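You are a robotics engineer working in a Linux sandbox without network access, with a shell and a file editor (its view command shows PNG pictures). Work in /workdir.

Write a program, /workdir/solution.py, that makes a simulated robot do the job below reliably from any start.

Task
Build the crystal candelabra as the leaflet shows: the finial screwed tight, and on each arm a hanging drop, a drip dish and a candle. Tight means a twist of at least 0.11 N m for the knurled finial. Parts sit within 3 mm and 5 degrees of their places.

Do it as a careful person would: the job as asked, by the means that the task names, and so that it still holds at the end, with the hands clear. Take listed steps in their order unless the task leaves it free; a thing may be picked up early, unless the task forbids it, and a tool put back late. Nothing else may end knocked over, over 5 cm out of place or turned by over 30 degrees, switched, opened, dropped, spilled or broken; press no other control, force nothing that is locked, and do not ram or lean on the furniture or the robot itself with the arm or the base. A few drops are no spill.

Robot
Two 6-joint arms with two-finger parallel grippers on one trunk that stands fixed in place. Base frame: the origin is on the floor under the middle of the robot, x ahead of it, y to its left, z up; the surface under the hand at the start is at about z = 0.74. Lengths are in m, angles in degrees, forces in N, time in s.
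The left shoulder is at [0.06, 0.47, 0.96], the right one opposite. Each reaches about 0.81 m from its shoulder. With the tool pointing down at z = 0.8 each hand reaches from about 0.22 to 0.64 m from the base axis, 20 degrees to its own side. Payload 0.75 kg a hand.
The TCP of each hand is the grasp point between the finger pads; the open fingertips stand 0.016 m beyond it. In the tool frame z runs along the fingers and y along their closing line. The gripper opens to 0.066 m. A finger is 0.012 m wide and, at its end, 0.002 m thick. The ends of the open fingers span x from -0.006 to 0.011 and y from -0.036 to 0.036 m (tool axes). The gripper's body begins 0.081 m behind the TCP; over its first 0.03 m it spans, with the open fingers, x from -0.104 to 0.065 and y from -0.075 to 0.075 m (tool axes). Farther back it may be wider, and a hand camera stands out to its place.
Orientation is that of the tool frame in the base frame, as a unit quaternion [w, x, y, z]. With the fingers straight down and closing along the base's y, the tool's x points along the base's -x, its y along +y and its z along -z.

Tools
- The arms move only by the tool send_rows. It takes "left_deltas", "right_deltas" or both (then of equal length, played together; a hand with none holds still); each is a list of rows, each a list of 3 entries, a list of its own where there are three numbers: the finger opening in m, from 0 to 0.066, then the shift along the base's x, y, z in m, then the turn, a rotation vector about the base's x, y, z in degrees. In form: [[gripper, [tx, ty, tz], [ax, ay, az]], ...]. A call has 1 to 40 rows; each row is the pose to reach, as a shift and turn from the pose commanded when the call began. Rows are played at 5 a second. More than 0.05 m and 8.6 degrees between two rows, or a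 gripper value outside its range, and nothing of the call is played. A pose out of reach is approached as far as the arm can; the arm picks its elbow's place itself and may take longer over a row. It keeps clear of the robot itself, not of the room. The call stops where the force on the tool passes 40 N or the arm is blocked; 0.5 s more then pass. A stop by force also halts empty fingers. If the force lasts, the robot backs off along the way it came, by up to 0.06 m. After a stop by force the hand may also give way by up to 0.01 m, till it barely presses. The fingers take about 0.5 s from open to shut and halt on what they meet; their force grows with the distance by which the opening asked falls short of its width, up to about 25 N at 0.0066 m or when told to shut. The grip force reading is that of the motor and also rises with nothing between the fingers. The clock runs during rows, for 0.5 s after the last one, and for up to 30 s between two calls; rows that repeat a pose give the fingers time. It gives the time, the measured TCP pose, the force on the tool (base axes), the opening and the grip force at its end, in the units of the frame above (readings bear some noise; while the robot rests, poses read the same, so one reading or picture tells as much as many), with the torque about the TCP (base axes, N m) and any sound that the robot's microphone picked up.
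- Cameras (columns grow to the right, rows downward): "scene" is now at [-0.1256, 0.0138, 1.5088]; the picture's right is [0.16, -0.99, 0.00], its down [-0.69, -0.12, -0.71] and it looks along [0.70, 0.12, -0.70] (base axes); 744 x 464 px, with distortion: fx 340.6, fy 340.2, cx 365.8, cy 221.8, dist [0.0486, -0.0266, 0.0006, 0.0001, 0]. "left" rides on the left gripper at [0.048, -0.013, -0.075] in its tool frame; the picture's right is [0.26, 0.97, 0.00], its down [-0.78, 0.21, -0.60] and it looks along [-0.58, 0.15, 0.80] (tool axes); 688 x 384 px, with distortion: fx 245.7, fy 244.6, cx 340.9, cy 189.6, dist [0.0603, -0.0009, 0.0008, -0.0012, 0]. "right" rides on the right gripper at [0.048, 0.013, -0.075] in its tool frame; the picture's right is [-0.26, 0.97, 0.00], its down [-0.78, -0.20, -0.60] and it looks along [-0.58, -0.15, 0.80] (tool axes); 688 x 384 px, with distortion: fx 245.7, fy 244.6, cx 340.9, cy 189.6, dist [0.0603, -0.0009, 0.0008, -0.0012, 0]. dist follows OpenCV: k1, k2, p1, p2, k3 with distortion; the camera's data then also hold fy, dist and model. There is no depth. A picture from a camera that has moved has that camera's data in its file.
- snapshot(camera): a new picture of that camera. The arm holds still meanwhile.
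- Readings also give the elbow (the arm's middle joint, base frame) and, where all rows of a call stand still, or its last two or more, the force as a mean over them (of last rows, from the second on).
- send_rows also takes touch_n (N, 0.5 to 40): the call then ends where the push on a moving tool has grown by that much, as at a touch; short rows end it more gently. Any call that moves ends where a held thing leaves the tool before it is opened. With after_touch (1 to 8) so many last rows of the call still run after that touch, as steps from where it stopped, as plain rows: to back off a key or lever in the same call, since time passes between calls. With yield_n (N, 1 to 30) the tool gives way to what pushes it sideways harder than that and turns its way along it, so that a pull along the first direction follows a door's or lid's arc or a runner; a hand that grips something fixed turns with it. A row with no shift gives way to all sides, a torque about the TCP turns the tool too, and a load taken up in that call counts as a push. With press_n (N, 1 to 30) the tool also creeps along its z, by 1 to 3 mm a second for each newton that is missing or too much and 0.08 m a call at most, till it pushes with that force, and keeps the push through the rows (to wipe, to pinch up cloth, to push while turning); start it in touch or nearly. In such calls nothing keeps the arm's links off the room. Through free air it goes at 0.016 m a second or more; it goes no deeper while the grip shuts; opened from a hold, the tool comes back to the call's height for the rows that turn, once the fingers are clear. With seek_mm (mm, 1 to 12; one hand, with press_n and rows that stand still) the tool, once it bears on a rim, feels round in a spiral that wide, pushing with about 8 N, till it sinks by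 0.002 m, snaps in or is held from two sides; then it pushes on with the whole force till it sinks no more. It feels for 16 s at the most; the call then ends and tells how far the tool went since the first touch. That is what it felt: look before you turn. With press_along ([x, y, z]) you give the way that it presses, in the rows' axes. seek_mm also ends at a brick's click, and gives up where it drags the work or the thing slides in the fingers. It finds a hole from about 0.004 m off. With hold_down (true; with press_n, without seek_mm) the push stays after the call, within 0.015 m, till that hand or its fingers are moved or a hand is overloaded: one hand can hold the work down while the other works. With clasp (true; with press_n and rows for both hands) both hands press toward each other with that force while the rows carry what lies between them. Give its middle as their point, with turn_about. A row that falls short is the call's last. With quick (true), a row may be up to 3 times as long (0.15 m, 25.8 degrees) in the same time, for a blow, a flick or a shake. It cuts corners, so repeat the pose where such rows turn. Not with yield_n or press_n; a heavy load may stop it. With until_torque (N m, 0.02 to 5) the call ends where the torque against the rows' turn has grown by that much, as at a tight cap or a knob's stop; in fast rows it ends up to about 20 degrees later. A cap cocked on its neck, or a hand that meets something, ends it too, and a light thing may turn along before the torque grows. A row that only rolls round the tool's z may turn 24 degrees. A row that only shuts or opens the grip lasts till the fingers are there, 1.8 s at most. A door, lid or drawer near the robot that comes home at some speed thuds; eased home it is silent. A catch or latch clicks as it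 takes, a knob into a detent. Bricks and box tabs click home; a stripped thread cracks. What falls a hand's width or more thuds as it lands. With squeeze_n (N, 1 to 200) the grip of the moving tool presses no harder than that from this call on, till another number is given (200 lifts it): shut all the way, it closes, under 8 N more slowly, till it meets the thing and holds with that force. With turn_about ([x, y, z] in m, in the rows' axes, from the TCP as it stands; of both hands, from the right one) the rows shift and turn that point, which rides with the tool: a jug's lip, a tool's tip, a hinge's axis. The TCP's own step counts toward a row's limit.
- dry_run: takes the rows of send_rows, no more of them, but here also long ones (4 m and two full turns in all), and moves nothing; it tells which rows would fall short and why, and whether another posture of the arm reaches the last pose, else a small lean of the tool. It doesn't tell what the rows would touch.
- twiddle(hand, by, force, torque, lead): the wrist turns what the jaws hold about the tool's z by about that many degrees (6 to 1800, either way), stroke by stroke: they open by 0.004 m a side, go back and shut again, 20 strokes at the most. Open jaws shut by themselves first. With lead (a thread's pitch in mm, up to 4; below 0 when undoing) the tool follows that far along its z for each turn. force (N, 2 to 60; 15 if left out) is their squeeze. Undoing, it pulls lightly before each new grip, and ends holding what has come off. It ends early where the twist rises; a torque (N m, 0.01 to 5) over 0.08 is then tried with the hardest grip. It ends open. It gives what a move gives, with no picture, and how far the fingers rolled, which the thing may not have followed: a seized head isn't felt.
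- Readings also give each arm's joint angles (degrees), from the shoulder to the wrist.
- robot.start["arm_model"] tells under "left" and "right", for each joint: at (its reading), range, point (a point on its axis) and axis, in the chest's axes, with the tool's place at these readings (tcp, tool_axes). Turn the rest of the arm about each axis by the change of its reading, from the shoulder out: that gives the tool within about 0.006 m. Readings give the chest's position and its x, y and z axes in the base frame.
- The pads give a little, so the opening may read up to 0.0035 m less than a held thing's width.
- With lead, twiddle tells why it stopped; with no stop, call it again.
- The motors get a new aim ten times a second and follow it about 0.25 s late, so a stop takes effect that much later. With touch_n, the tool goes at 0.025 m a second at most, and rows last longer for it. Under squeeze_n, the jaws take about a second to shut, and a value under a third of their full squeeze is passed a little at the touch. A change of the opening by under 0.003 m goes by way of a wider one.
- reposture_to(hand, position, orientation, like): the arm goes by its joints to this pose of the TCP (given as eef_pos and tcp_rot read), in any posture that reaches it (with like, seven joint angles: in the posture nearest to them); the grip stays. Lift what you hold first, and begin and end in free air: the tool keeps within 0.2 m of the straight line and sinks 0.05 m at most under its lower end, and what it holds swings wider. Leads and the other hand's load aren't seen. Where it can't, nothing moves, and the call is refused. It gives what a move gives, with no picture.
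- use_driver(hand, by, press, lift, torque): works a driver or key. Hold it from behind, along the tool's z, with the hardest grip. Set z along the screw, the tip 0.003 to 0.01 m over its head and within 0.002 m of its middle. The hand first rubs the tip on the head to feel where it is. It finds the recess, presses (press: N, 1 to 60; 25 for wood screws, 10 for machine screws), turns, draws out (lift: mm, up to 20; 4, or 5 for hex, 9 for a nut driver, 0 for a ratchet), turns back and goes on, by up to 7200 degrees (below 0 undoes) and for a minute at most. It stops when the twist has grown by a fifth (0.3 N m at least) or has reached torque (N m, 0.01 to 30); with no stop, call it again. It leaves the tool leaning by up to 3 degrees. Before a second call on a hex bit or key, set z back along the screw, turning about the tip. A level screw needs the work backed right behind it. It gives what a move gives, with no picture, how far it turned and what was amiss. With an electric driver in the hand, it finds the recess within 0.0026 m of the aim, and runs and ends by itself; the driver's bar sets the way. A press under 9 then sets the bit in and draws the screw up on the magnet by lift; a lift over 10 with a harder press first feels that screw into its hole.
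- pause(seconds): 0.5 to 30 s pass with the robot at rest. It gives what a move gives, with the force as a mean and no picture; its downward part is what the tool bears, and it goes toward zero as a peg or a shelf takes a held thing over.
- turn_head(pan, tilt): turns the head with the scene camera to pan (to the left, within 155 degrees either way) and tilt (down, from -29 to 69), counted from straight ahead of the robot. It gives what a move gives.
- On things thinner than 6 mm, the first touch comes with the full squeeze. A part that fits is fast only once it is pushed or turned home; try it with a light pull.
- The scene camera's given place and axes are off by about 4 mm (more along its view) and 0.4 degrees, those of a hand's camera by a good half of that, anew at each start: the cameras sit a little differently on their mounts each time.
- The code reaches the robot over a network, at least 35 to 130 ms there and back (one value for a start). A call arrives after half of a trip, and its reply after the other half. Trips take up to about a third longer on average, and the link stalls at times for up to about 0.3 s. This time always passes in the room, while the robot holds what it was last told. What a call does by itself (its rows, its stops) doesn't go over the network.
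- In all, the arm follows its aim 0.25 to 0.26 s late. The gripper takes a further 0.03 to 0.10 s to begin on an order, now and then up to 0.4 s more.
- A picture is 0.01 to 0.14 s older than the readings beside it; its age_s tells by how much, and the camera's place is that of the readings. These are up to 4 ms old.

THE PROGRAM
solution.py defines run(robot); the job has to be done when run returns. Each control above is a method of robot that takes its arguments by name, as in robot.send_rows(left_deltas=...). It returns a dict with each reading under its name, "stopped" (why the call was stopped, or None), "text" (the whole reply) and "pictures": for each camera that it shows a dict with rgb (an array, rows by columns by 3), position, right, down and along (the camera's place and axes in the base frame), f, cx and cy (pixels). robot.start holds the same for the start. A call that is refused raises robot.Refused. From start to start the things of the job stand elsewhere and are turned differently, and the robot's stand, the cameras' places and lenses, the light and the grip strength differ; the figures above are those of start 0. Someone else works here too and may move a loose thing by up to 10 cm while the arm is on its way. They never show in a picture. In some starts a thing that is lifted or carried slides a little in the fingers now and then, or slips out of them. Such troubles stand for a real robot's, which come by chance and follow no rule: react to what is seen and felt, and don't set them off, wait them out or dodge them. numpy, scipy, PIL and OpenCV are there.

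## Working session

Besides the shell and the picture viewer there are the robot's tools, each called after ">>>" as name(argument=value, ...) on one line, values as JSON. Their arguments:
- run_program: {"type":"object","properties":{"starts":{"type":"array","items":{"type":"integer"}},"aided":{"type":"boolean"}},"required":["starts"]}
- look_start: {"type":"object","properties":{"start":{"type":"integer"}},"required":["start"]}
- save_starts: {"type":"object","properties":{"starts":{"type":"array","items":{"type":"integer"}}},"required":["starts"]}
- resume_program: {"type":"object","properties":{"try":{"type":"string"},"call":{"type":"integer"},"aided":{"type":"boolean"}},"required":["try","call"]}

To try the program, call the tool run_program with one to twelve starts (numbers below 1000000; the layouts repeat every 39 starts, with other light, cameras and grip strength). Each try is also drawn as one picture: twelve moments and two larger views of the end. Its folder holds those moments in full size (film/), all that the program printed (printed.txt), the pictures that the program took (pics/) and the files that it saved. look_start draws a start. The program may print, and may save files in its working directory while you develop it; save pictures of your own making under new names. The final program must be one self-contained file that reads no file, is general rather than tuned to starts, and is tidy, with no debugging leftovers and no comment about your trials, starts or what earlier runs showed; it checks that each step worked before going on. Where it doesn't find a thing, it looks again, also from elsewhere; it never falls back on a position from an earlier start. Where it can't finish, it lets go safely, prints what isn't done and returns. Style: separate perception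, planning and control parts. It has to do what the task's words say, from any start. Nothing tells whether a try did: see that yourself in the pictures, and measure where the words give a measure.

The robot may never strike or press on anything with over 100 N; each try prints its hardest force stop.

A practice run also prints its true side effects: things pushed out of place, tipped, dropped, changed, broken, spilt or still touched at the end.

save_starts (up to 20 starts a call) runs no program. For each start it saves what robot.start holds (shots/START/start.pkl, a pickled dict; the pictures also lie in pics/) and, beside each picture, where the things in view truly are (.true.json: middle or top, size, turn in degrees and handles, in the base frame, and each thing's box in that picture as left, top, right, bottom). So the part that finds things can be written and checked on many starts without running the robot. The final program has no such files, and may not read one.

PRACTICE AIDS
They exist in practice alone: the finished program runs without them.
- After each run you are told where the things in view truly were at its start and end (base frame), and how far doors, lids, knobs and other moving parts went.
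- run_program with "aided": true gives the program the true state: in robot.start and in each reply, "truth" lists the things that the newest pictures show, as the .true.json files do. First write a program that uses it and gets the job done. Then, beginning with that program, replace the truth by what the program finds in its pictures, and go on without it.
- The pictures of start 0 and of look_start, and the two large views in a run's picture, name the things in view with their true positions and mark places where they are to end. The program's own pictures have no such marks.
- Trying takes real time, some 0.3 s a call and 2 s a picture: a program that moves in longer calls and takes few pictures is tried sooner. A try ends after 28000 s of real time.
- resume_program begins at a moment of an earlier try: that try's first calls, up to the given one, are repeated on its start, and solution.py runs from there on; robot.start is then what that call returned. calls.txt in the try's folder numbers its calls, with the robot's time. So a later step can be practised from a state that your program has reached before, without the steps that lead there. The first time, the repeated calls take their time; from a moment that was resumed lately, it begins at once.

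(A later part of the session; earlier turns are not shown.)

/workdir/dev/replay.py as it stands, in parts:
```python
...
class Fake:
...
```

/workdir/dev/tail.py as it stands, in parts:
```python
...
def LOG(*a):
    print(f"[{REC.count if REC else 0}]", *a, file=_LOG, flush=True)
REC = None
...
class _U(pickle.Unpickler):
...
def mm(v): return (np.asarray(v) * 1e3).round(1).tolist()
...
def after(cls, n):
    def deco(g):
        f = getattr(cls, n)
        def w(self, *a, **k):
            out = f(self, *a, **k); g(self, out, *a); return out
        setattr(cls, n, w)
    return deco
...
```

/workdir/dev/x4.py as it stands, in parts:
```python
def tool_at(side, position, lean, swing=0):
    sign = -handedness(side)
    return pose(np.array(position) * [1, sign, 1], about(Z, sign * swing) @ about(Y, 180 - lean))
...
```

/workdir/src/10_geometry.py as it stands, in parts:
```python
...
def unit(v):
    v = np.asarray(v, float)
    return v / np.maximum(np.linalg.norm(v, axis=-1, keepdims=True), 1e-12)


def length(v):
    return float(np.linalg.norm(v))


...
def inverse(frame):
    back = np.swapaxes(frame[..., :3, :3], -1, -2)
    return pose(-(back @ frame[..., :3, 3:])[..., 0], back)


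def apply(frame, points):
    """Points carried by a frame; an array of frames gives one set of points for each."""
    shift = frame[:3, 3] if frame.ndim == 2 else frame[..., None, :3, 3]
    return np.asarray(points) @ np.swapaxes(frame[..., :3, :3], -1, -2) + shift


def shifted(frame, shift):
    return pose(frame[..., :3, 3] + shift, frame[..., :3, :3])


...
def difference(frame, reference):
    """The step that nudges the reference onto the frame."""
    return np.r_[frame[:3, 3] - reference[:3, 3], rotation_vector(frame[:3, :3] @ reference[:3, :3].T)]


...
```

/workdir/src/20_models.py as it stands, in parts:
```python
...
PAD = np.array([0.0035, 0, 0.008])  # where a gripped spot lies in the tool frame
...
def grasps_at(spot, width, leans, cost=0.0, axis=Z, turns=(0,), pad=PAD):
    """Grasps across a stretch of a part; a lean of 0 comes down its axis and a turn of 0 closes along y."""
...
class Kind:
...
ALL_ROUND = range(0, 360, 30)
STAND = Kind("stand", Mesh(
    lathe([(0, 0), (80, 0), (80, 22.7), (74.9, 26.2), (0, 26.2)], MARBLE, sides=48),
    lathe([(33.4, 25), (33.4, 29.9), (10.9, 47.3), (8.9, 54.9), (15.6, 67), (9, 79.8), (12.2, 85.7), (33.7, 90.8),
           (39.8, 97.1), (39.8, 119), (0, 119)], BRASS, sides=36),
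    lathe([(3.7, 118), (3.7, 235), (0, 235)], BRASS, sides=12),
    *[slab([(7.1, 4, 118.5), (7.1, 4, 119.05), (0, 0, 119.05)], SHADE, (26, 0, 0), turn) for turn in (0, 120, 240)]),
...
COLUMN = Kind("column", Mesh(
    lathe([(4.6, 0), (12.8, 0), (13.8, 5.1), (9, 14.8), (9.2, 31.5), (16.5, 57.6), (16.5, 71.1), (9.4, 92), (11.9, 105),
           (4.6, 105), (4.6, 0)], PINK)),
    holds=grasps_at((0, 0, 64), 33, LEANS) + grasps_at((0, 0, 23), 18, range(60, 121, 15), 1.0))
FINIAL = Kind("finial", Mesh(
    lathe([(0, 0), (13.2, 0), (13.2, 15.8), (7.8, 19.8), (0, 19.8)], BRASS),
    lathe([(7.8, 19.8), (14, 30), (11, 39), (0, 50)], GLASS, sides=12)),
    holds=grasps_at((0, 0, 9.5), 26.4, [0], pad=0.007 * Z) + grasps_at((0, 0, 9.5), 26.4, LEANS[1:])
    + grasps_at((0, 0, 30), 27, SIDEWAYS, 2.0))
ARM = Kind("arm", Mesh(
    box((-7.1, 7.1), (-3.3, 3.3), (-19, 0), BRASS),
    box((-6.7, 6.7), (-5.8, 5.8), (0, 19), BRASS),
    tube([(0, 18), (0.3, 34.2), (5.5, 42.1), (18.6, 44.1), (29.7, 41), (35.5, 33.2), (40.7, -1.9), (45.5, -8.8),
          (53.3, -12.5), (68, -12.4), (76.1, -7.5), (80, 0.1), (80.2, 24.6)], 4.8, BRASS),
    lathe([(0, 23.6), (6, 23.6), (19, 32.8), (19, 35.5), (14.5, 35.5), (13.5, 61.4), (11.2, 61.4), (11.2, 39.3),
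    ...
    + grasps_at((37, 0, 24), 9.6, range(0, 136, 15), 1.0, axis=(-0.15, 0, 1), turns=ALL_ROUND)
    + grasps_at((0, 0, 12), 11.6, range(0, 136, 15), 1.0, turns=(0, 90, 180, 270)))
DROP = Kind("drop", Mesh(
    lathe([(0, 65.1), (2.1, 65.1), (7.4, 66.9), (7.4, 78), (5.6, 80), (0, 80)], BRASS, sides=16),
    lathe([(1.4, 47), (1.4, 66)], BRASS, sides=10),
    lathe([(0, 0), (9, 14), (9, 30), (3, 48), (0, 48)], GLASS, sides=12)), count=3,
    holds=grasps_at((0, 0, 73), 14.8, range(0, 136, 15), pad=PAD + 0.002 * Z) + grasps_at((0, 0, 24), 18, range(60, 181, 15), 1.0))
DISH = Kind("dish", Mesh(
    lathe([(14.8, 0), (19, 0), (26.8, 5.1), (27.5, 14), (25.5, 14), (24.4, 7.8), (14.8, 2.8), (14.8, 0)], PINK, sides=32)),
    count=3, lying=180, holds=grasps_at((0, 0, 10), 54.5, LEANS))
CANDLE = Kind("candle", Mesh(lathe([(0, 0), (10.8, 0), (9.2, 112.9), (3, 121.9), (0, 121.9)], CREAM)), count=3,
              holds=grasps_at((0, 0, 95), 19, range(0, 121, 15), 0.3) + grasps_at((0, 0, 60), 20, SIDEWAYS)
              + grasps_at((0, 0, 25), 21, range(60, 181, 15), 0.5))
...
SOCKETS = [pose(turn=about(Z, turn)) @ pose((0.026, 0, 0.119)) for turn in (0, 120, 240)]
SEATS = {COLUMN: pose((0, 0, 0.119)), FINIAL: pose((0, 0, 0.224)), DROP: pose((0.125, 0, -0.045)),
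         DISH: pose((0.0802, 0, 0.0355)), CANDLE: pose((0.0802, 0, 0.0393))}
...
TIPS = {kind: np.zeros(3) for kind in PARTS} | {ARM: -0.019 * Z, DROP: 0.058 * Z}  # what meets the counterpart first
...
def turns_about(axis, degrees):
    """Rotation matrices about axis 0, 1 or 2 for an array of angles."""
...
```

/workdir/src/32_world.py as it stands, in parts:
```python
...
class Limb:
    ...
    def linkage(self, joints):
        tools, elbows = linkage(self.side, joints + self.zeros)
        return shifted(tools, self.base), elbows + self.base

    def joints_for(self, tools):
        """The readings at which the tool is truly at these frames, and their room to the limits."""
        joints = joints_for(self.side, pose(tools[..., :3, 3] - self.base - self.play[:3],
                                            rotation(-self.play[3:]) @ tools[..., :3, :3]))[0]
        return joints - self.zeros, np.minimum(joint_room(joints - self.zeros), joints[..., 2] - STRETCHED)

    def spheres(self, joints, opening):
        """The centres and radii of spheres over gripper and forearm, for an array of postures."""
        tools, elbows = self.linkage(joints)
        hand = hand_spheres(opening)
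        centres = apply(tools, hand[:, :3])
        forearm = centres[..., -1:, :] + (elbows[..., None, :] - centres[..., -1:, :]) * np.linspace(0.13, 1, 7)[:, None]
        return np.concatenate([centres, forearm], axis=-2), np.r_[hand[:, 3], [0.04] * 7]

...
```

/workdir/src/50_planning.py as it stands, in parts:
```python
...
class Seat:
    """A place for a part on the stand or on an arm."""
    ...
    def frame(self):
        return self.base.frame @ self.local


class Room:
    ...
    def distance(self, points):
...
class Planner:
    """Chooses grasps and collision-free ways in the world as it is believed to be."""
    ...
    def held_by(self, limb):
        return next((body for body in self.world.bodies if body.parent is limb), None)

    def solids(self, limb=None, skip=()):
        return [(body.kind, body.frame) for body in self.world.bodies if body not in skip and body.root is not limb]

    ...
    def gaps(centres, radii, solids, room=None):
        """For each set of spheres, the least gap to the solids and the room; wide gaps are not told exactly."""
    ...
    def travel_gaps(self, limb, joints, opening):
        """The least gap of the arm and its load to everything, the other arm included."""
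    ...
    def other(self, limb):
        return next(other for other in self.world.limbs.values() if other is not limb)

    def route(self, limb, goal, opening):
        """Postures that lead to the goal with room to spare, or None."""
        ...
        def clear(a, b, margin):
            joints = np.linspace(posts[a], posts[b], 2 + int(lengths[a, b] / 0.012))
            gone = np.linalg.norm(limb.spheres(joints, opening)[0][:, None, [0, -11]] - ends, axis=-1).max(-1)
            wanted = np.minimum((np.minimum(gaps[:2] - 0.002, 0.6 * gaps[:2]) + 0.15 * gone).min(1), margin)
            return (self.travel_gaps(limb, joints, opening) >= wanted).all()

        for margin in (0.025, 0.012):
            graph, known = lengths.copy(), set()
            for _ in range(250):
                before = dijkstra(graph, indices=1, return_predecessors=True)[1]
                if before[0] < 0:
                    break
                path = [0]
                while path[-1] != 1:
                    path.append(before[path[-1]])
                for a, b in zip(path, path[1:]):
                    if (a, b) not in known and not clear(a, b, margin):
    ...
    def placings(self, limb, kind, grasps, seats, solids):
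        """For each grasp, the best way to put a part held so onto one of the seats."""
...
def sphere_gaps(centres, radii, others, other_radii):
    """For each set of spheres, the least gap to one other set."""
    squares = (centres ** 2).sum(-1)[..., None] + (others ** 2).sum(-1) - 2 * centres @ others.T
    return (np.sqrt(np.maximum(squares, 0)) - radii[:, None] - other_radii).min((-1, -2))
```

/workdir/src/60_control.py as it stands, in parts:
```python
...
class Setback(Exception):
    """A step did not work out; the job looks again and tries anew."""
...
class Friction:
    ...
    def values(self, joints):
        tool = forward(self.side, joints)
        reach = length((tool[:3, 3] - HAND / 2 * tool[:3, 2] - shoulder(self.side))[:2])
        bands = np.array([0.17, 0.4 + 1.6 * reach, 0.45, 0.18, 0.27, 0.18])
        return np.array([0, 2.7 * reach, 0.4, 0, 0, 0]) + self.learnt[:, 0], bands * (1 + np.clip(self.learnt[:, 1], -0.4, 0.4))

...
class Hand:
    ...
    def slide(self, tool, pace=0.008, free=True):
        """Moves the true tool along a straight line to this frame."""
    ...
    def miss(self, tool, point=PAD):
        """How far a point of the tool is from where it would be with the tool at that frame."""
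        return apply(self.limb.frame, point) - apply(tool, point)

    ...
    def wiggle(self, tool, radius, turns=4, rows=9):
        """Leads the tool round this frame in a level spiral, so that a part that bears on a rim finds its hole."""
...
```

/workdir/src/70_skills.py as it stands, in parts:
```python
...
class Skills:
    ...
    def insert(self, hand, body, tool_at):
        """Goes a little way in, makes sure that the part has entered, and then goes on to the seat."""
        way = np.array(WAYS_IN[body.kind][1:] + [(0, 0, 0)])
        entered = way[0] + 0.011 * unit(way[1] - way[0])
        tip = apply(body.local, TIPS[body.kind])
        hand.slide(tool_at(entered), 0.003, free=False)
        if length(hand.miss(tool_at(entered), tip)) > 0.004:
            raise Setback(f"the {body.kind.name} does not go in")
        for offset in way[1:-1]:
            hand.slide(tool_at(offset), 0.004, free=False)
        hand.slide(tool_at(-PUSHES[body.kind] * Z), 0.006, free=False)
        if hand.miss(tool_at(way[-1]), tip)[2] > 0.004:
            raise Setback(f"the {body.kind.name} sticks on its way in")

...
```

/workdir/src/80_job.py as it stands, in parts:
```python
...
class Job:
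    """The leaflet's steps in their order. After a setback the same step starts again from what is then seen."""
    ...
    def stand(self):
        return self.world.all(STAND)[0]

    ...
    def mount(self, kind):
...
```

```bash
cd /workdir; cat dev/tail.py dev/x5.py dev/build.py; cat /tmp/n.py; cat dev/replay.py
```

```text
# ---- development only ----
import pickle, time, traceback, sys, io, os, functools
_LOG = open("log.txt", "w") if "OFFLINE" not in globals() else sys.stdout
np.set_printoptions(precision=1, suppress=True, linewidth=200)
def LOG(*a):
    print(f"[{REC.count if REC else 0}]", *a, file=_LOG, flush=True)
REC = None
class Rec:
    def __init__(s, r, count=0):
        s._r = r; s.start = r.start; s.Refused = r.Refused; s.count = count; s.file = open("calls.pkl", "wb"); s.last = r.start
        pickle.dump(("start", {"count": count}, r.start), s.file); s.truth = {}
    def __getattr__(s, n):
        def f(**k):
            s.count += 1
            try: out = getattr(s._r, n)(**k)
            except s.Refused as e:
                LOG("REFUSED", n, e); pickle.dump((n, k, str(e)), s.file); raise
            slim = dict(out); slim["pictures"] = {c: {a: b for a, b in d.items() if a != "rgb"} for c, d in (out.get("pictures") or {}).items()}
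            pickle.dump((n, k, slim), s.file); s.file.flush()
            if n != "snapshot": s.last = out
            if out.get("truth"): s.truth = out["truth"]
            if out.get("stopped"): LOG("stopped:", out["stopped"])
            for line in out.get("text", "").splitlines():
                if "sound" in line.lower() or "heard" in line.lower(): LOG("SOUND", line[:200])
            return out
        return f
class _P(pickle.Pickler):
    def persistent_id(s, o):
        if o is REC: return "REC"
        if isinstance(o, Picture): return "None"
        if isinstance(o, (Kind, type)):
            for n, v in globals().items():
                if v is o and (isinstance(o, Kind) or o.__module__ == __name__) and n[0].isupper(): return n
class _U(pickle.Unpickler):
    def persistent_load(s, n): return globals().get(n)
def mm(v): return (np.asarray(v) * 1e3).round(1).tolist()
def short(b): return f"{b.kind.name.replace('candle board', 'CB').replace('arm board', 'AB')[:4]}{b.slots.start // 6}"
def brief(a):
    if isinstance(a, Hand): return a.side
    if isinstance(a, Body): return short(a)
    if isinstance(a, Kind): return a.name
    if isinstance(a, Choice): return f"<{a.limb.side} c{a.cost:.1f} w{a.grasp.width*1e3:.0f} lean{angle_between(a.grasp.frame[:3, 2], -Z):.0f} tool{angle_between(a.tool[:3, 2], -Z):.0f} at{a.tool[:3, 3].round(3).tolist()}>"
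    if isinstance(a, list) and a and isinstance(a[0], Body): return str([short(b) for b in a])
    return ""
def traced(cls, *names):
    for n in names:
        def w(self, *a, _f=getattr(cls, n), _n=n, **k):
            LOG(">", _n, *[brief(x) for x in a], f"cpu{time.process_time():.0f}"); return _f(self, *a, **k)
        setattr(cls, n, w)
def after(cls, n):
    def deco(g):
        f = getattr(cls, n)
        def w(self, *a, **k):
            out = f(self, *a, **k); g(self, out, *a); return out
        setattr(cls, n, w)
    return deco
traced(Skills, "take", "close_in", "put", "insert", "screw", "pass_on", "slide_stand", "set_down", "hunt", "release")
_FITS = []
@after(World, "measure")
def _(w, out, view, body, *a):
    fit, sound = out
    if fit is not None and (sound or fit.points > 25):
        _FITS.append(f"{'' if sound else '!'}{short(body)}:{fit.support*100:.0f}" + (f"/c{fit.colour*100:.0f}/s{fit.surprise:.0f}/n{fit.points}" if not sound else f"({length(fit.step[:3])*1e3:.1f},{np.degrees(length(fit.step[3:])):.0f})" if length(fit.step[:3]) > 0.001 or isinstance(body.parent, Limb) else ""))
@after(World, "observe")
def _(w, out, picture, *a):
    LOG("  look", picture.camera, *_FITS); _FITS.clear()
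    if "HOOK" in globals(): HOOK(w, picture)
@after(Search, "accept")
def _(s, out, kind, fit):
    LOG("  found", short(s.world.bodies[-1]), apply(fit.frame, kind.mesh.middle).round(3).tolist(), f"tilt{angle_between(fit.frame[:3, 2], Z):.0f} s{fit.support:.2f} c{fit.colour:.2f} n{fit.points}")
@after(Hand, "slide")
def _(h, out, tool, *a):
    e = difference(h.limb.frame, tool); LOG("  slide err", mm(e[:3]), f"{np.degrees(length(e[3:])):.1f}deg F", REC.last.get(h.side + "_wrist_force"))
@after(Hand, "haul")
def _(h, out, shift):
    LOG("  haul", mm(shift), "lag", mm(difference(forward(h.side, h.command), forward(h.side, h.limb.joints))[:3]), "at", mm(h.limb.frame[:3, 3]), "F", REC.last.get(h.side + "_wrist_force"), "open", mm(h.limb.opening))
@after(Hand, "grip")
def _(h, out, opening):
    LOG("  grip", mm(opening), "->", mm(h.limb.opening), REC.last.get(h.side + "_grasp_force"))
@after(Planner, "stand_goal")
def _(p, out, stand):
    LOG("stand at", mm(stand.frame[:2, 3]), "goal", None if out is None else mm(out[:2, 3]))
_seated = Skills.seated
def _s(body, seat):
    e = inverse(seat.frame) @ body.frame
    LOG("  seated?", short(body), mm(e[:3, 3]), "tilt", np.degrees(rotation_vector(aligning(Z, e[:3, 2]) if body.kind.round else e[:3, :3])).round(1).tolist(), "misses", body.misses); return _seated(body, seat)
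Skills.seated = staticmethod(_s)
_init = Setback.__init__
JOB = None
_job_init = Job.__init__
def _j(job, *a):
    global JOB
    _job_init(job, *a); JOB = job
Job.__init__ = _j
def _i(s, *a):
    LOG("SETBACK", *a); _init(s, *a)
    if "OFFLINE" not in globals() and JOB is not None:
        os.makedirs("ck", exist_ok=True); _P(open(f"ck/s{REC.count}.pkl", "wb")).dump(JOB)
Setback.__init__ = _i
def print(*a, _p=print, **k):
    if "file" in k: _p(*a, **k)
_stock = Job.take_stock
def _t(job):
    if "OFFLINE" not in globals():
        os.makedirs("ck", exist_ok=True); _P(open(f"ck/{REC.count}.pkl", "wb")).dump(job); LOG("checkpoint")
    _stock(job)
Job.take_stock = _t
RESUME, UNTIL = None, None
def steps(job):
    if not job.seats: job.bring_stand_near()
    for kind in PARTS:
        if kind is UNTIL: break
        job.mount(kind)
def run(robot):
    global REC, JOB
    REC = Rec(robot, RESUME[1] if RESUME else 0)
    job = None
    try:
        if RESUME: job = JOB = _U(open(f"/workdir/runs/{RESUME[0]}/ck/{RESUME[1]}.pkl", "rb")).load()
        else:
            job = Job(REC); job.prepare(); _t(job)
        steps(job)
        end = "ok"
    except Exception as e:
        LOG(traceback.format_exc()); end = repr(e)[:100]
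    LOG("END", end, f"cpu{time.process_time():.0f}"); sys.stdout.write(end + "\n")
def truth_of(name): return [(t["centre"], t["yaw"], t["tilt"]) for t in REC.truth if name in t["name"]]
@after(Hand, "roll")
def _(h, out, degrees, *a):
    LOG("  roll", round(degrees), "q7", round(h.limb.joints[5], 1), "T", REC.last.get(h.side + "_torque"), "F", REC.last.get(h.side + "_wrist_force"), "open", mm(h.limb.opening), truth_of("finial"))

def run(robot):
    global REC
    REC = Rec(robot)
    job = Job(REC); job.prepare(); S = job.skills
    job.bring_stand_near()
    seats = [Seat(ARM, job.stand, socket) for socket in SOCKETS]
    base = [g.cost for g in ARM.grasps]
    tests = {"block": lambda g: abs(g.width - 0.0116) < 1e-4, "radial": lambda g: g.width > 0.02 and abs(g.frame[0, 1]) > 0.9,
             "tangent": lambda g: g.width > 0.02 and abs(g.frame[1, 1]) > 0.9}
    rnd = np.random.default_rng(int(abs(robot.start["left_eef_pos"][0]) * 1e4))
    for name, test in tests.items():
        try:
            for g, c in zip(ARM.grasps, base): g.cost = c + (0 if test(g) else 5)
            LOG("=== GRASP", name)
            free = [s for s in seats if s.part is None]
            hand = S.take([b for b in job.world.all(ARM) if b.parent is None], free)
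            body = S.load(hand)
            choice = job.planner.placings(hand.limb, ARM, [Grasp(inverse(body.local), hand.width + 0.002)], free, job.planner.solids(hand.limb))[0]
            LOG(brief(choice), "closing", inverse(body.local)[:3, 1].round(2))
            seat = choice.seat
            tool_at = lambda offset: seat.frame @ pose(offset) @ inverse(body.local)
            tip = lambda: mm(apply(inverse(seat.frame) @ body.frame, TIPS[ARM]))
            tilt = lambda: np.degrees(rotation_vector((inverse(seat.frame) @ body.frame)[:3, :3])).round(1).tolist()
            S.go_first([(hand, tool_at(0.036 * Z), None)]); S.look(hand)
            for k, (method, r) in enumerate([("own", 0), ("own", 1.5), ("own", 2.5), ("seek", 0), ("seek", 2), ("own", 1)]):
                off = r * MM * about(Z, rnd.uniform(0, 360))[:, 0]
                hand.slide(tool_at(off + 0.023 * Z), free=False); S.look(hand)
                hand.settle(tool_at(off + 0.023 * Z), 0.0008, apply(body.local, TIPS[ARM]), Z)
                LOG("TRY", method, mm(off), "hover tip", tip(), tilt())
                if method == "own":
                    hand.slide(tool_at(off + 0.013 * Z), 0.003, free=False); LOG("   plain tip", tip())
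                    if tip()[2] > -3:
                        hand.wiggle(tool_at(off + 0.013 * Z), 0.0045); LOG("   wiggle tip", tip(), REC.last[hand.side + "_wrist_force"])
                else:
                    r = S.rig.call("send_rows", **{hand.side + "_deltas": [[0, [0, 0, 0], [0, 0, 0]]] * 3}, press_n=6, seek_mm=4, press_along=[0, 0, -1])
                    LOG("   seek tip", tip(), r[hand.side + "_wrist_force"], r["text"].splitlines()[-1][:300])
                    hand.jump(hand.limb.joints + hand.friction.lead(hand.limb.joints)); LOG("   jump tip", tip(), REC.last[hand.side + "_wrist_force"])
                S.look(hand); LOG("   seen tip", tip(), tilt())
                if k < 5: hand.slide(shifted(hand.limb.frame, (23 - 19 - tip()[2]) * MM * Z), free=False)
            for depth in (0, -0.006, -0.012):
                hand.slide(shifted(hand.limb.frame, (depth - 0.019 - tip()[2] * MM) * Z), 0.006, free=False); LOG("   push", depth, tip(), tilt(), REC.last[hand.side + "_wrist_force"])
            S.look(hand); LOG("   seen tip", tip(), tilt())
            S.release(hand, body, seat.base); S.confirm(hand, body, seat)
            LOG(truth_of("scroll"))
        except Setback:
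            for hand in S.hands.values():
                if S.load(hand) is not None: return
        except Exception: LOG(traceback.format_exc()); return
import sys,glob
src="".join(open(f).read() for f in sorted(glob.glob('/workdir/src/[0-9]*.py')))
for f in sys.argv[1:]: src+=open('/workdir/dev/'+f+'.py').read()
compile(src,'solution.py','exec'); open('/workdir/solution.py','w').write(src); print(len(src.splitlines()),'lines')
import sys; sys.path.insert(0,'/workdir/dev')
import replay as R
from replay import *
calls=[]
f=Planner.route
def route(self,limb,goal,opening):
    out=f(self,limb,goal,opening)
    if out is None:
        print('FAIL gaps',self.travel_gaps(limb,np.array([limb.joints,goal]),opening)*1e3,limb.joints,goal,file=sys.stdout)
        pickle.dump(goal,open('/tmp/goal.pkl','wb')); R._P(open('/tmp/job.pkl','wb')).dump(R.REC.job)
    return out
Planner.route=route
job=replay('019_start2',0,35,'x5')
"""python dev/replay.py RUN FROM(checkpoint or 0) TO [picture call numbers] : replays recorded replies offline"""
import sys,os; sys.path.insert(0,'/workdir/dev')
OFFLINE=True
from lib import load_calls,call_picture,mont,NAMES
import glob
for _f in sorted(glob.glob('/workdir/src/[0-9]*.py'))+['/workdir/dev/tail.py']: exec(compile(open(_f).read(),_f,'exec'))
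class Done(BaseException): pass
class Fake:
    class Refused(Exception): pass
    def __init__(s,d,count,stop):
        s.C=load_calls(d); s.base=s.C[0][1].get('count',0); s.start=s.C[0][2]; s.count=count; s.stop=stop; s.last=s.start; s.truth={}
    def __getattr__(s,n):
        def f(**k):
            while True:
                s.count+=1
                if s.count>s.stop or s.count-s.base>=len(s.C): raise Done()
                name,args,o=s.C[s.count-s.base]
                if name==n: break
                if name=='snapshot': s.count-=1; return s.last
                if n=='snapshot': s.last=o; s.job.skills.world.set_postures({x:posture_reading(o,x) for x in SIDES})
            if n=='snapshot':
                c=args['camera']; o=dict(o); o['pictures']={k['camera']:call_picture(None,0,c,o['pictures'][c])}
            else: s.last=o
            return o
        return f
def overlay(view,bodies,scale=2):
    im=cv2.resize(view.picture.rgb[...,::-1],None,fx=scale,fy=scale,interpolation=cv2.INTER_CUBIC)
    for b in bodies:
        if view.may_show(b.kind.mesh,b.frame):
            for u in view.outline(b.kind.mesh,b.frame,b,300).pixels: cv2.circle(im,tuple(int(a) for a in ((u+0.5)*scale-0.5)*4),int(2*scale),(0,0,255) if b.misses else (0,160,0),-1,cv2.LINE_AA,2)
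    im=im[::-1,::-1].copy() if view.picture.camera!='scene' else im
    cv2.putText(im,str(REC.count),(5,40),0,1.4,(255,0,0),3); return im
IMS=[]; WANT=[]
def HOOK(w,p):
    if REC.count in WANT or WANT==[0]: IMS.append(overlay(w.view(p),w.bodies))
def load(d,name):
    global REC
    REC=Fake(d,int(str(name).lstrip('s')),10**6)
    REC.job=_U(open(f'/workdir/runs/{d}/ck/{name}.pkl','rb')).load(); return REC.job
def replay(d,start,stop,x=None):
    global REC
    REC=Fake(d,start,stop)
    try:
        if x:
            exec(open(f'/workdir/dev/{x}.py').read().replace('REC = Rec(robot)','pass').replace('job = Job(REC);','job = REC.job = Job(REC);'),globals()); run(REC); return REC.job
        if start: REC.job=job=_U(open(f'/workdir/runs/{d}/ck/{start}.pkl','rb')).load()
        else: REC.job=job=Job(REC); job.prepare()
        steps(job)
    except Done: pass
    return REC.job
if __name__=='__main__':
    WANT=[int(a) for a in sys.argv[4:]]
    job=replay(sys.argv[1],int(sys.argv[2]),int(sys.argv[3]))
    if IMS: mont(IMS[-12:],1 if len(IMS)<2 else 2 if len(IMS)<7 else 3,scale=1 if len(IMS)<2 else 0.6 if len(IMS)<7 else 0.42)
```

```bash
cd /workdir; cat > /tmp/m.py <<'E'
import sys; sys.path.insert(0,'/workdir/dev')
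import replay as R
from replay import *
R.REC=R.Fake('019_start2',0,10**6)
job=R._U(open('/tmp/job.pkl','rb')).load(); goal=pickle.load(open('/tmp/goal.pkl','rb'))
P=job.planner; limb=job.world.limbs['left']
def detail(q):
    q=np.atleast_2d(q); solids=P.solids(limb); held=P.held_by(limb)
    c,r=limb.spheres(q,limb.opening)
    out={}
    out['own']=np.linalg.norm(c[..., -7:-3, :] - c[..., -11:-10, :], axis=-1).min(-1) - 0.066
    out['room']=P.gaps(c,r,[],P.room)
    out['solids']=P.gaps(c,r,solids)
    load=apply(limb.linkage(q)[0]@held.local,held.kind.shell)
    out['load']=P.gaps(load,0.002,solids); out['loadroom']=P.gaps(load,0.002,[],P.room)
    o=P.other(limb); out['other']=sphere_gaps(c,r,*o.spheres(o.joints,o.opening))
    for k,v in out.items(): sys.stdout.write(f"{k:9s} {(v*1e3).round(0)}\n")
detail(np.linspace(limb.joints,goal,12))
t=limb.linkage(np.array([limb.joints,goal]))[0]
sys.stdout.write(str(t.round(3).tolist())+'\n')
up=limb.joints_for(shifted(t,0.1*Z)); sys.stdout.write(str(up)+'\n')
detail(np.linspace(limb.joints,up[0][0],6));detail(np.linspace(up[0][0],up[0][1],10)); detail(np.linspace(up[0][1],goal,10))
E
python /tmp/m.py
```

```text
own       [52. 51. 51. 50. 49. 49. 48. 47. 47. 46. 45. 45.]
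room      [ 74.  92. 105. 105. 109. 123. 115. 115. 118. 117. 117. 119.]
solids    [29. 30. 30. 30. 30. 30. 30. 30. 30. 30.  0.  4.]
load      [19. 29. 30. 30. 30. 18. 11. -1. -1. -1. -0. 14.]
loadroom  [ 74.  79.  85.  91.  96. 102. 108. 113. 118. 117.  86.  60.]
other     [910. 894. 872. 838. 804. 771. 738. 705. 673. 642. 612. 584.]
[[[-0.065, 0.996, 0.056, 0.489], [0.755, 0.086, -0.651, 0.518], [-0.653, 0.0, -0.757, 0.858], [0.0, 0.0, 0.0, 1.0]], [[0.558, 0.608, -0.565, 0.35], [0.432, -0.794, -0.428, 0.185], [-0.709, -0.005, -0.705, 0.915], [0.0, 0.0, 0.0, 1.0]]]
(array([[ -22.4,   23. ,   87.4,   36.8,   86.4, -120.1],
       [  26.7,   19.7,   83.2,   38.2,   99.4, -121.2]]), array([28.6, 15.6]))
own       [52. 51. 51. 51. 50. 50.]
room      [74. 74. 74. 74. 74. 74.]
solids    [29. 30. 30. 30. 30. 30.]
load      [19. 30. 30. 30. 30. 30.]
loadroom  [ 74.  94. 114. 134. 154. 159.]
other     [910. 907. 904. 901. 899. 896.]
own       [50. 49. 48. 48. 47. 46. 45. 45. 44. 43.]
room      [ 74.  92. 105. 105. 123. 117. 117. 132. 143. 154.]
solids    [30. 30. 30. 30. 30. 30. 30. 30. 17. 27.]
load      [30. 30. 30. 30. 30. 13. 11. -1.  5. 18.]
loadroom  [159. 172. 172. 188. 191. 198. 165. 146. 135. 126.]
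other     [896. 880. 842. 801. 760. 720. 680. 642. 605. 571.]
own       [43. 43. 43. 43. 44. 44. 44. 44. 44. 45.]
room      [154. 147. 141. 142. 144. 139. 134. 129. 124. 119.]
solids    [27. 18. 13.  8.  2.  2.  3.  3.  5.  4.]
load      [18. 15. 16. 15. 15. 15. 15. 15. 15. 14.]
loadroom  [126. 117. 109. 105. 103. 100.  94.  83.  72.  60.]
other     [571. 571. 572. 573. 574. 576. 577. 579. 582. 584.]
```

```bash
cd /workdir; sed -i 's/for _ in range(250):/for _ in range(1500):/' src/50_planning.py; cat >> /tmp/m.py <<'E'
t0=time.time(); p=P.route(limb,goal,limb.opening); sys.stdout.write(f"{p} {time.time()-t0}\n")
E
python /tmp/m.py | tail -6
```

```text
room      [154. 147. 141. 142. 144. 139. 134. 129. 124. 119.]
solids    [27. 18. 13.  8.  2.  2.  3.  3.  5.  4.]
load      [18. 15. 16. 15. 15. 15. 15. 15. 15. 14.]
loadroom  [126. 117. 109. 105. 103. 100.  94.  83.  72.  60.]
other     [571. 571. 572. 573. 574. 576. 577. 579. 582. 584.]
None 14.926495790481567
```

```bash
cd /workdir; sed -i '$d' /tmp/m.py; cat >> /tmp/m.py <<'E'
tools=t[1]
ways = np.r_[[Z], turns_about(2, np.arange(0, 360, 45)) @ (0.9, 0, 0.45),[-tools[:3,2]]]
for w in ways:
    q,room=limb.joints_for(shifted(tools,np.outer(np.linspace(0,0.06,7),w)))
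    sys.stdout.write(f"{w} {room.min():.0f} {P.travel_gaps(limb,q,limb.opening)*1e3}\n")
c,r=limb.spheres(goal[None],limb.opening)
for k,f in P.solids(limb):
    d=k.distance(apply(inverse(f),c[0]))-r
    sys.stdout.write(f"{k.name} {d.min()*1e3:.1f} {d.argmin()} of {len(d)} {apply(inverse(f),c[0][d.argmin()])*1e3} r {r[d.argmin()]}\n")
E
python /tmp/m.py | tail -30
```

```text
solids    [27. 18. 13.  8.  2.  2.  3.  3.  5.  4.]
load      [18. 15. 16. 15. 15. 15. 15. 15. 15. 14.]
loadroom  [126. 117. 109. 105. 103. 100.  94.  83.  72.  60.]
other     [571. 571. 572. 573. 574. 576. 577. 579. 582. 584.]
[0. 0. 1.] 21 [4.4 4.6 4.2 4.2 4.3 4.1 5.3]
[0.9 0.  0.5] 18 [ 4.4  0.1 -6.1 -3.7  5.  12.2 21.6]
[0.6 0.6 0.5] 19 [ 4.4  3.4 -0.1 -1.2 -1.2  0.4 -0.6]
[0.  0.9 0.5] 23 [ 4.4 -1.9 -5.8 -3.8  6.  14.2 22.1]
[-0.6  0.6  0.5] 27 [  4.4  -2.3 -10.3  -8.4  -2.1   6.6  15.4]
[-0.9  0.   0.5] 28 [  4.4   1.4  -4.9  -8.8 -12.2 -10.   -5.5]
[-0.6 -0.6  0.5] 28 [ 4.4  3.5 -0.8 -2.5 -4.6 -7.8 -5.7]
[-0.  -0.9  0.5] 26 [  4.4  -1.3  -5.7 -12.8  -9.5  -6.3   2.3]
[ 0.6 -0.6  0.5] 21 [ 4.4 -3.6 -8.5 -7.2  1.  10.4 17.9]
[0.6 0.4 0.7] 18 [ 4.4  4.3  1.7 -1.1 -1.5 -1.2  0.2]
candle board 173.3 2 of 78 [-266.8  -33.7  159.7] r 0.0011445714285714286
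arm board 157.1 64 of 78 [226.8   6.7 201.8] r 0.02
stand 4.4 17 of 78 [ 13.7  -8.6 183.1] r 0.007379214285714285
arm 132.3 59 of 78 [217.7  65.  198.7] r 0.025
arm 126.4 64 of 78 [247.4   7.6 168.7] r 0.02
drop 181.1 0 of 78 [-183.9   71.9  150.6] r 0.0011445714285714286
drop 255.0 0 of 78 [-264.4   69.1  150.7] r 0.0011445714285714286
drop 332.3 0 of 78 [-345.8   69.9  144.3] r 0.0011445714285714286
candle 167.9 63 of 78 [-191.4  -42.   219.9] r 0.025
candle 238.3 58 of 78 [-261.7  -53.7  235.3] r 0.025
candle 313.3 58 of 78 [-342.9  -55.1  233.3] r 0.025
column 364.2 59 of 78 [-388.2  116.3  233.2] r 0.025
dish 420.3 0 of 78 [305.6 337.  159.2] r 0.0011445714285714286
dish 166.7 65 of 78 [ -36.6 -100.6  199.5] r 0.02
dish 351.4 63 of 78 [  43.  -389.9  159.4] r 0.025
finial 419.0 59 of 78 [-422.5  -51.9  256.4] r 0.025
```

```bash
cd /workdir; sed -i 's/for _ in range(1500):/for _ in range(400):/' src/50_planning.py; cat > /tmp/g.py <<'E'
import sys; sys.path.insert(0,'/workdir/dev')
import replay as R
from replay import *
R.REC=R.Fake('019_start2',0,10**6)
job=R._U(open('/tmp/job.pkl','rb')).load()
P=job.planner; st=job.stand
out=sys.stdout.write
solids=[(STAND,st.frame),(COLUMN,st.frame@SEATS[COLUMN]),(FINIAL,st.frame@SEATS[FINIAL])]
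seats=[Seat(ARM,st,s) for s in SOCKETS]
sets={'cup':grasps_at((80.2, 0, 50), 28, range(0, 136, 15), 0, turns=ALL_ROUND),
 'tube':grasps_at((37, 0, 24), 9.6, range(0, 136, 15), 0, axis=(-0.15, 0, 1), turns=ALL_ROUND),
 'block':grasps_at((0, 0, 12), 11.6, range(0, 136, 5), 0, turns=(0, 180)),
 'riser':grasps_at((0.3, 0, 28), 9.6, range(0, 136, 15), 0, turns=range(0,360,15)),
 'knee':grasps_at((3, 0, 39), 9.6, range(0, 136, 5), 0, turns=(0,180)),
 'arch':grasps_at((14, 0, 44), 9.6, range(0, 136, 5), 0, turns=(0,180)),
 }
for n,gs in sets.items():
    K=Kind('a',ARM.mesh,round=False,holds=gs); ok=K.grasps
    out(f"{n}: {len(gs)} -> {len(ok)}\n")
    if not ok: continue
    for s in seats:
        c=np.min([[c.cost for c in P.placings(l,ARM,ok,[s],solids)] for l in job.world.limbs.values()],axis=0)
        o=np.argsort(c)[:4]
        out(f"   finite {np.isfinite(c).sum()} "+" | ".join(f"{c[k]:.1f} z{ok[k].frame[:3,2].round(1).tolist()} x{ok[k].frame[:3,0].round(1).tolist()}" for k in o if np.isfinite(c[k]))+"\n")
E
python /tmp/g.py
```

```text
cup: 240 -> 168
   finite 56 0.2 z[0.0, 0.0, -1.0] x[-0.5, -0.9, -0.0] | 0.2 z[-0.0, -0.0, -1.0] x[-0.5, -0.9, 0.0] | 0.2 z[0.0, 0.0, -1.0] x[-0.9, -0.5, -0.0] | 0.2 z[-0.0, -0.0, -1.0] x[-0.9, -0.5, 0.0]
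   finite 79 0.2 z[0.0, -0.0, -1.0] x[-0.9, 0.5, -0.0] | 0.2 z[-0.0, 0.0, -1.0] x[-0.9, 0.5, 0.0] | 0.2 z[-0.0, 0.0, -1.0] x[-1.0, 0.0, 0.0] | 0.2 z[0.0, 0.0, -1.0] x[-1.0, 0.0, -0.0]
   finite 81 0.2 z[0.0, 0.0, -1.0] x[-0.9, -0.5, -0.0] | 0.2 z[-0.0, -0.0, -1.0] x[-0.9, -0.5, 0.0] | 0.2 z[0.0, 0.0, -1.0] x[-1.0, 0.0, -0.0] | 0.2 z[-0.0, 0.0, -1.0] x[-1.0, 0.0, 0.0]
tube: 240 -> 57
   finite 11 0.3 z[0.1, -0.9, -0.5] x[0.1, 0.5, -0.9] | 0.4 z[0.0, -1.0, -0.3] x[0.1, 0.3, -1.0] | 0.6 z[-0.0, -1.0, 0.0] x[0.1, -0.0, -1.0] | 0.9 z[0.1, -0.9, -0.5] x[-0.1, -0.5, 0.9]
   finite 3 0.5 z[0.1, -0.9, -0.5] x[0.1, 0.5, -0.9] | 0.5 z[-0.4, 0.0, -0.9] x[-0.9, -0.0, 0.4] | 0.8 z[0.0, -1.0, -0.3] x[0.1, 0.3, -1.0]
   finite 2 0.5 z[-0.4, 0.0, -0.9] x[-0.9, -0.0, 0.4] | 1.7 z[0.1, 0.9, -0.5] x[0.1, -0.5, -0.9]
block: 112 -> 66
   finite 0 
   finite 0 
   finite 1 3.5 z[0.9, 0.0, -0.4] x[0.4, 0.0, 0.9]
riser: 480 -> 240
   finite 0 
   finite 0 
   finite 0 
knee: 112 -> 73
   finite 0 
   finite 3 0.8 z[-0.6, 0.0, -0.8] x[-0.8, -0.0, 0.6] | 0.9 z[-0.7, 0.0, -0.7] x[-0.7, -0.0, 0.7] | 1.5 z[-0.6, 0.0, -0.8] x[-0.8, -0.0, 0.6]
   finite 3 0.8 z[-0.6, 0.0, -0.8] x[-0.8, -0.0, 0.6] | 0.8 z[-0.7, 0.0, -0.7] x[-0.7, -0.0, 0.7] | 1.5 z[-0.6, 0.0, -0.8] x[-0.8, -0.0, 0.6]
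arch: 112 -> 79
   finite 0 
   finite 12 0.3 z[-0.6, 0.0, -0.8] x[0.8, -0.0, -0.6] | 0.3 z[-0.7, 0.0, -0.7] x[0.7, -0.0, -0.7] | 0.4 z[-0.8, 0.0, -0.6] x[0.6, -0.0, -0.8] | 0.4 z[-0.8, 0.0, -0.6] x[0.6, -0.0, -0.8]
   finite 12 0.3 z[-0.6, 0.0, -0.8] x[0.8, -0.0, -0.6] | 0.3 z[-0.7, 0.0, -0.7] x[0.7, -0.0, -0.7] | 0.3 z[-0.8, 0.0, -0.6] x[0.6, -0.0, -0.8] | 0.3 z[-0.8, 0.0, -0.6] x[0.6, -0.0, -0.8]
```

```bash
cd /workdir; python - <<'E'
import re
s=open('src/20_models.py').read()
s=s.replace("""    + grasps_at((0, 0, 12), 11.6, range(0, 136, 15), 1.0, turns=(0, 90, 180, 270)))""","""    + grasps_at((14, 0, 44), 9.6, range(0, 91, 15), 1.0, turns=(0, 180))
    + grasps_at((0, 0, 12), 11.6, range(0, 136, 15), 1.0, turns=(0, 90, 180, 270)))""")
open('src/20_models.py','w').write(s)
s=open('src/70_skills.py').read()
old=s[s.index("        entered = way[0] + 0.011"):s.index("        for offset in way[1:-1]:")]
new='''        inward = unit(way[1] - way[0])
        entered, tip = way[0] + 0.010 * inward, apply(body.local, TIPS[body.kind])
        blocked = lambda: hand.miss(tool_at(entered), tip) @ (tool_at(inward) - tool_at(0 * Z))[:3, 3] < -0.004
        hand.slide(tool_at(entered), 0.003, free=False)
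        if blocked():
            hand.wiggle(tool_at(entered), 0.0045)
        if blocked():
            raise Setback(f"the {body.kind.name} does not go in")
'''
s=s.replace(old,new)
open('src/70_skills.py','w').write(s)
s=open('dev/x5.py').read()
s=s.replace("""    seats = [Seat(ARM""","""    _solids = Planner.solids
    Planner.solids = lambda P, *a, **k: _solids(P, *a, **k) + [(kind, job.stand.frame @ SEATS[kind]) for kind in (COLUMN, FINIAL)]
    seats = job.seats[ARM] = [Seat(ARM""")
s=s.replace("""tests = {"block": lambda g: abs(g.width - 0.0116) < 1e-4, "radial": lambda g: g.width > 0.02 and abs(g.frame[0, 1]) > 0.9,
             "tangent": lambda g: g.width > 0.02 and abs(g.frame[1, 1]) > 0.9}""","""tests = {"radial": lambda g: g.width > 0.02 and abs(g.frame[0, 1]) > 0.9,
             "arch": lambda g: g.width < 0.01 and abs(apply(g.frame, PAD)[0] - 0.014) < 0.001,
             "tangent": lambda g: g.width > 0.02 and abs(g.frame[1, 1]) > 0.9}""")
s=s.replace("""enumerate([("own", 0), ("own", 1.5), ("own", 2.5), ("seek", 0), ("seek", 2), ("own", 1)])""","""enumerate([("own", 0), ("own", 2), ("seek", 2), ("own", 1)])""").replace("if k < 5:","if k < 3:")
s=s.replace("""        except Exception: LOG(traceback.format_exc()); return
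""","""        except Exception: LOG(traceback.format_exc()); return
    for g, c in zip(ARM.grasps, base): g.cost = c
    try:
        Job.TRIES = 4
        for kind in (ARM, DROP, DISH, CANDLE): job.mount(kind)
    except Exception: LOG(traceback.format_exc())
""")
open('dev/x5.py','w').write(s)
s=open('dev/tail.py').read()
s+='''@after(Hand, "wiggle")
def _(h, out, tool, *a):
    e = difference(h.limb.frame, tool); LOG("  wiggle err", mm(e[:3]), f"{np.degrees(length(e[3:])):.1f}deg F", REC.last.get(h.side + "_wrist_force"))
'''
open('dev/tail.py','w').write(s)
E
python dev/build.py tail x5; python dev/replay.py 019_start2 0 1 >/dev/null; grep -n "def load_calls" -A12 dev/lib.py
```

```text
2465 lines
16:def load_calls(d):
17-    out=[]; f=open(f'/workdir/runs/{d}/calls.pkl','rb')
18-    while True:
19-        try: out.append(pickle.load(f))
20-        except (EOFError,pickle.UnpicklingError): break
21-    files=sorted([p for p in glob.glob(f'/workdir/runs/{d}/pics/*.png') if '/000_' not in p],key=lambda p:int(p.split('/')[-1].split('_')[0]))
22-    snaps=[c for c in out if c[0]=='snapshot']
23-    for (n,k,o),p in zip(snaps,files[len(files)-len(snaps):] if len(files)>len(snaps)+1 else files):
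24-        assert k['camera'] in p,(p,k); o['pictures'][k['camera']]['file']=p
25-    return out
26-def call_picture(d,i,c,data):
27-    if 'rgb' not in data:
28-        data=dict(data); data['rgb']=cv2.imread(data['file'])[...,::-1].copy()
```

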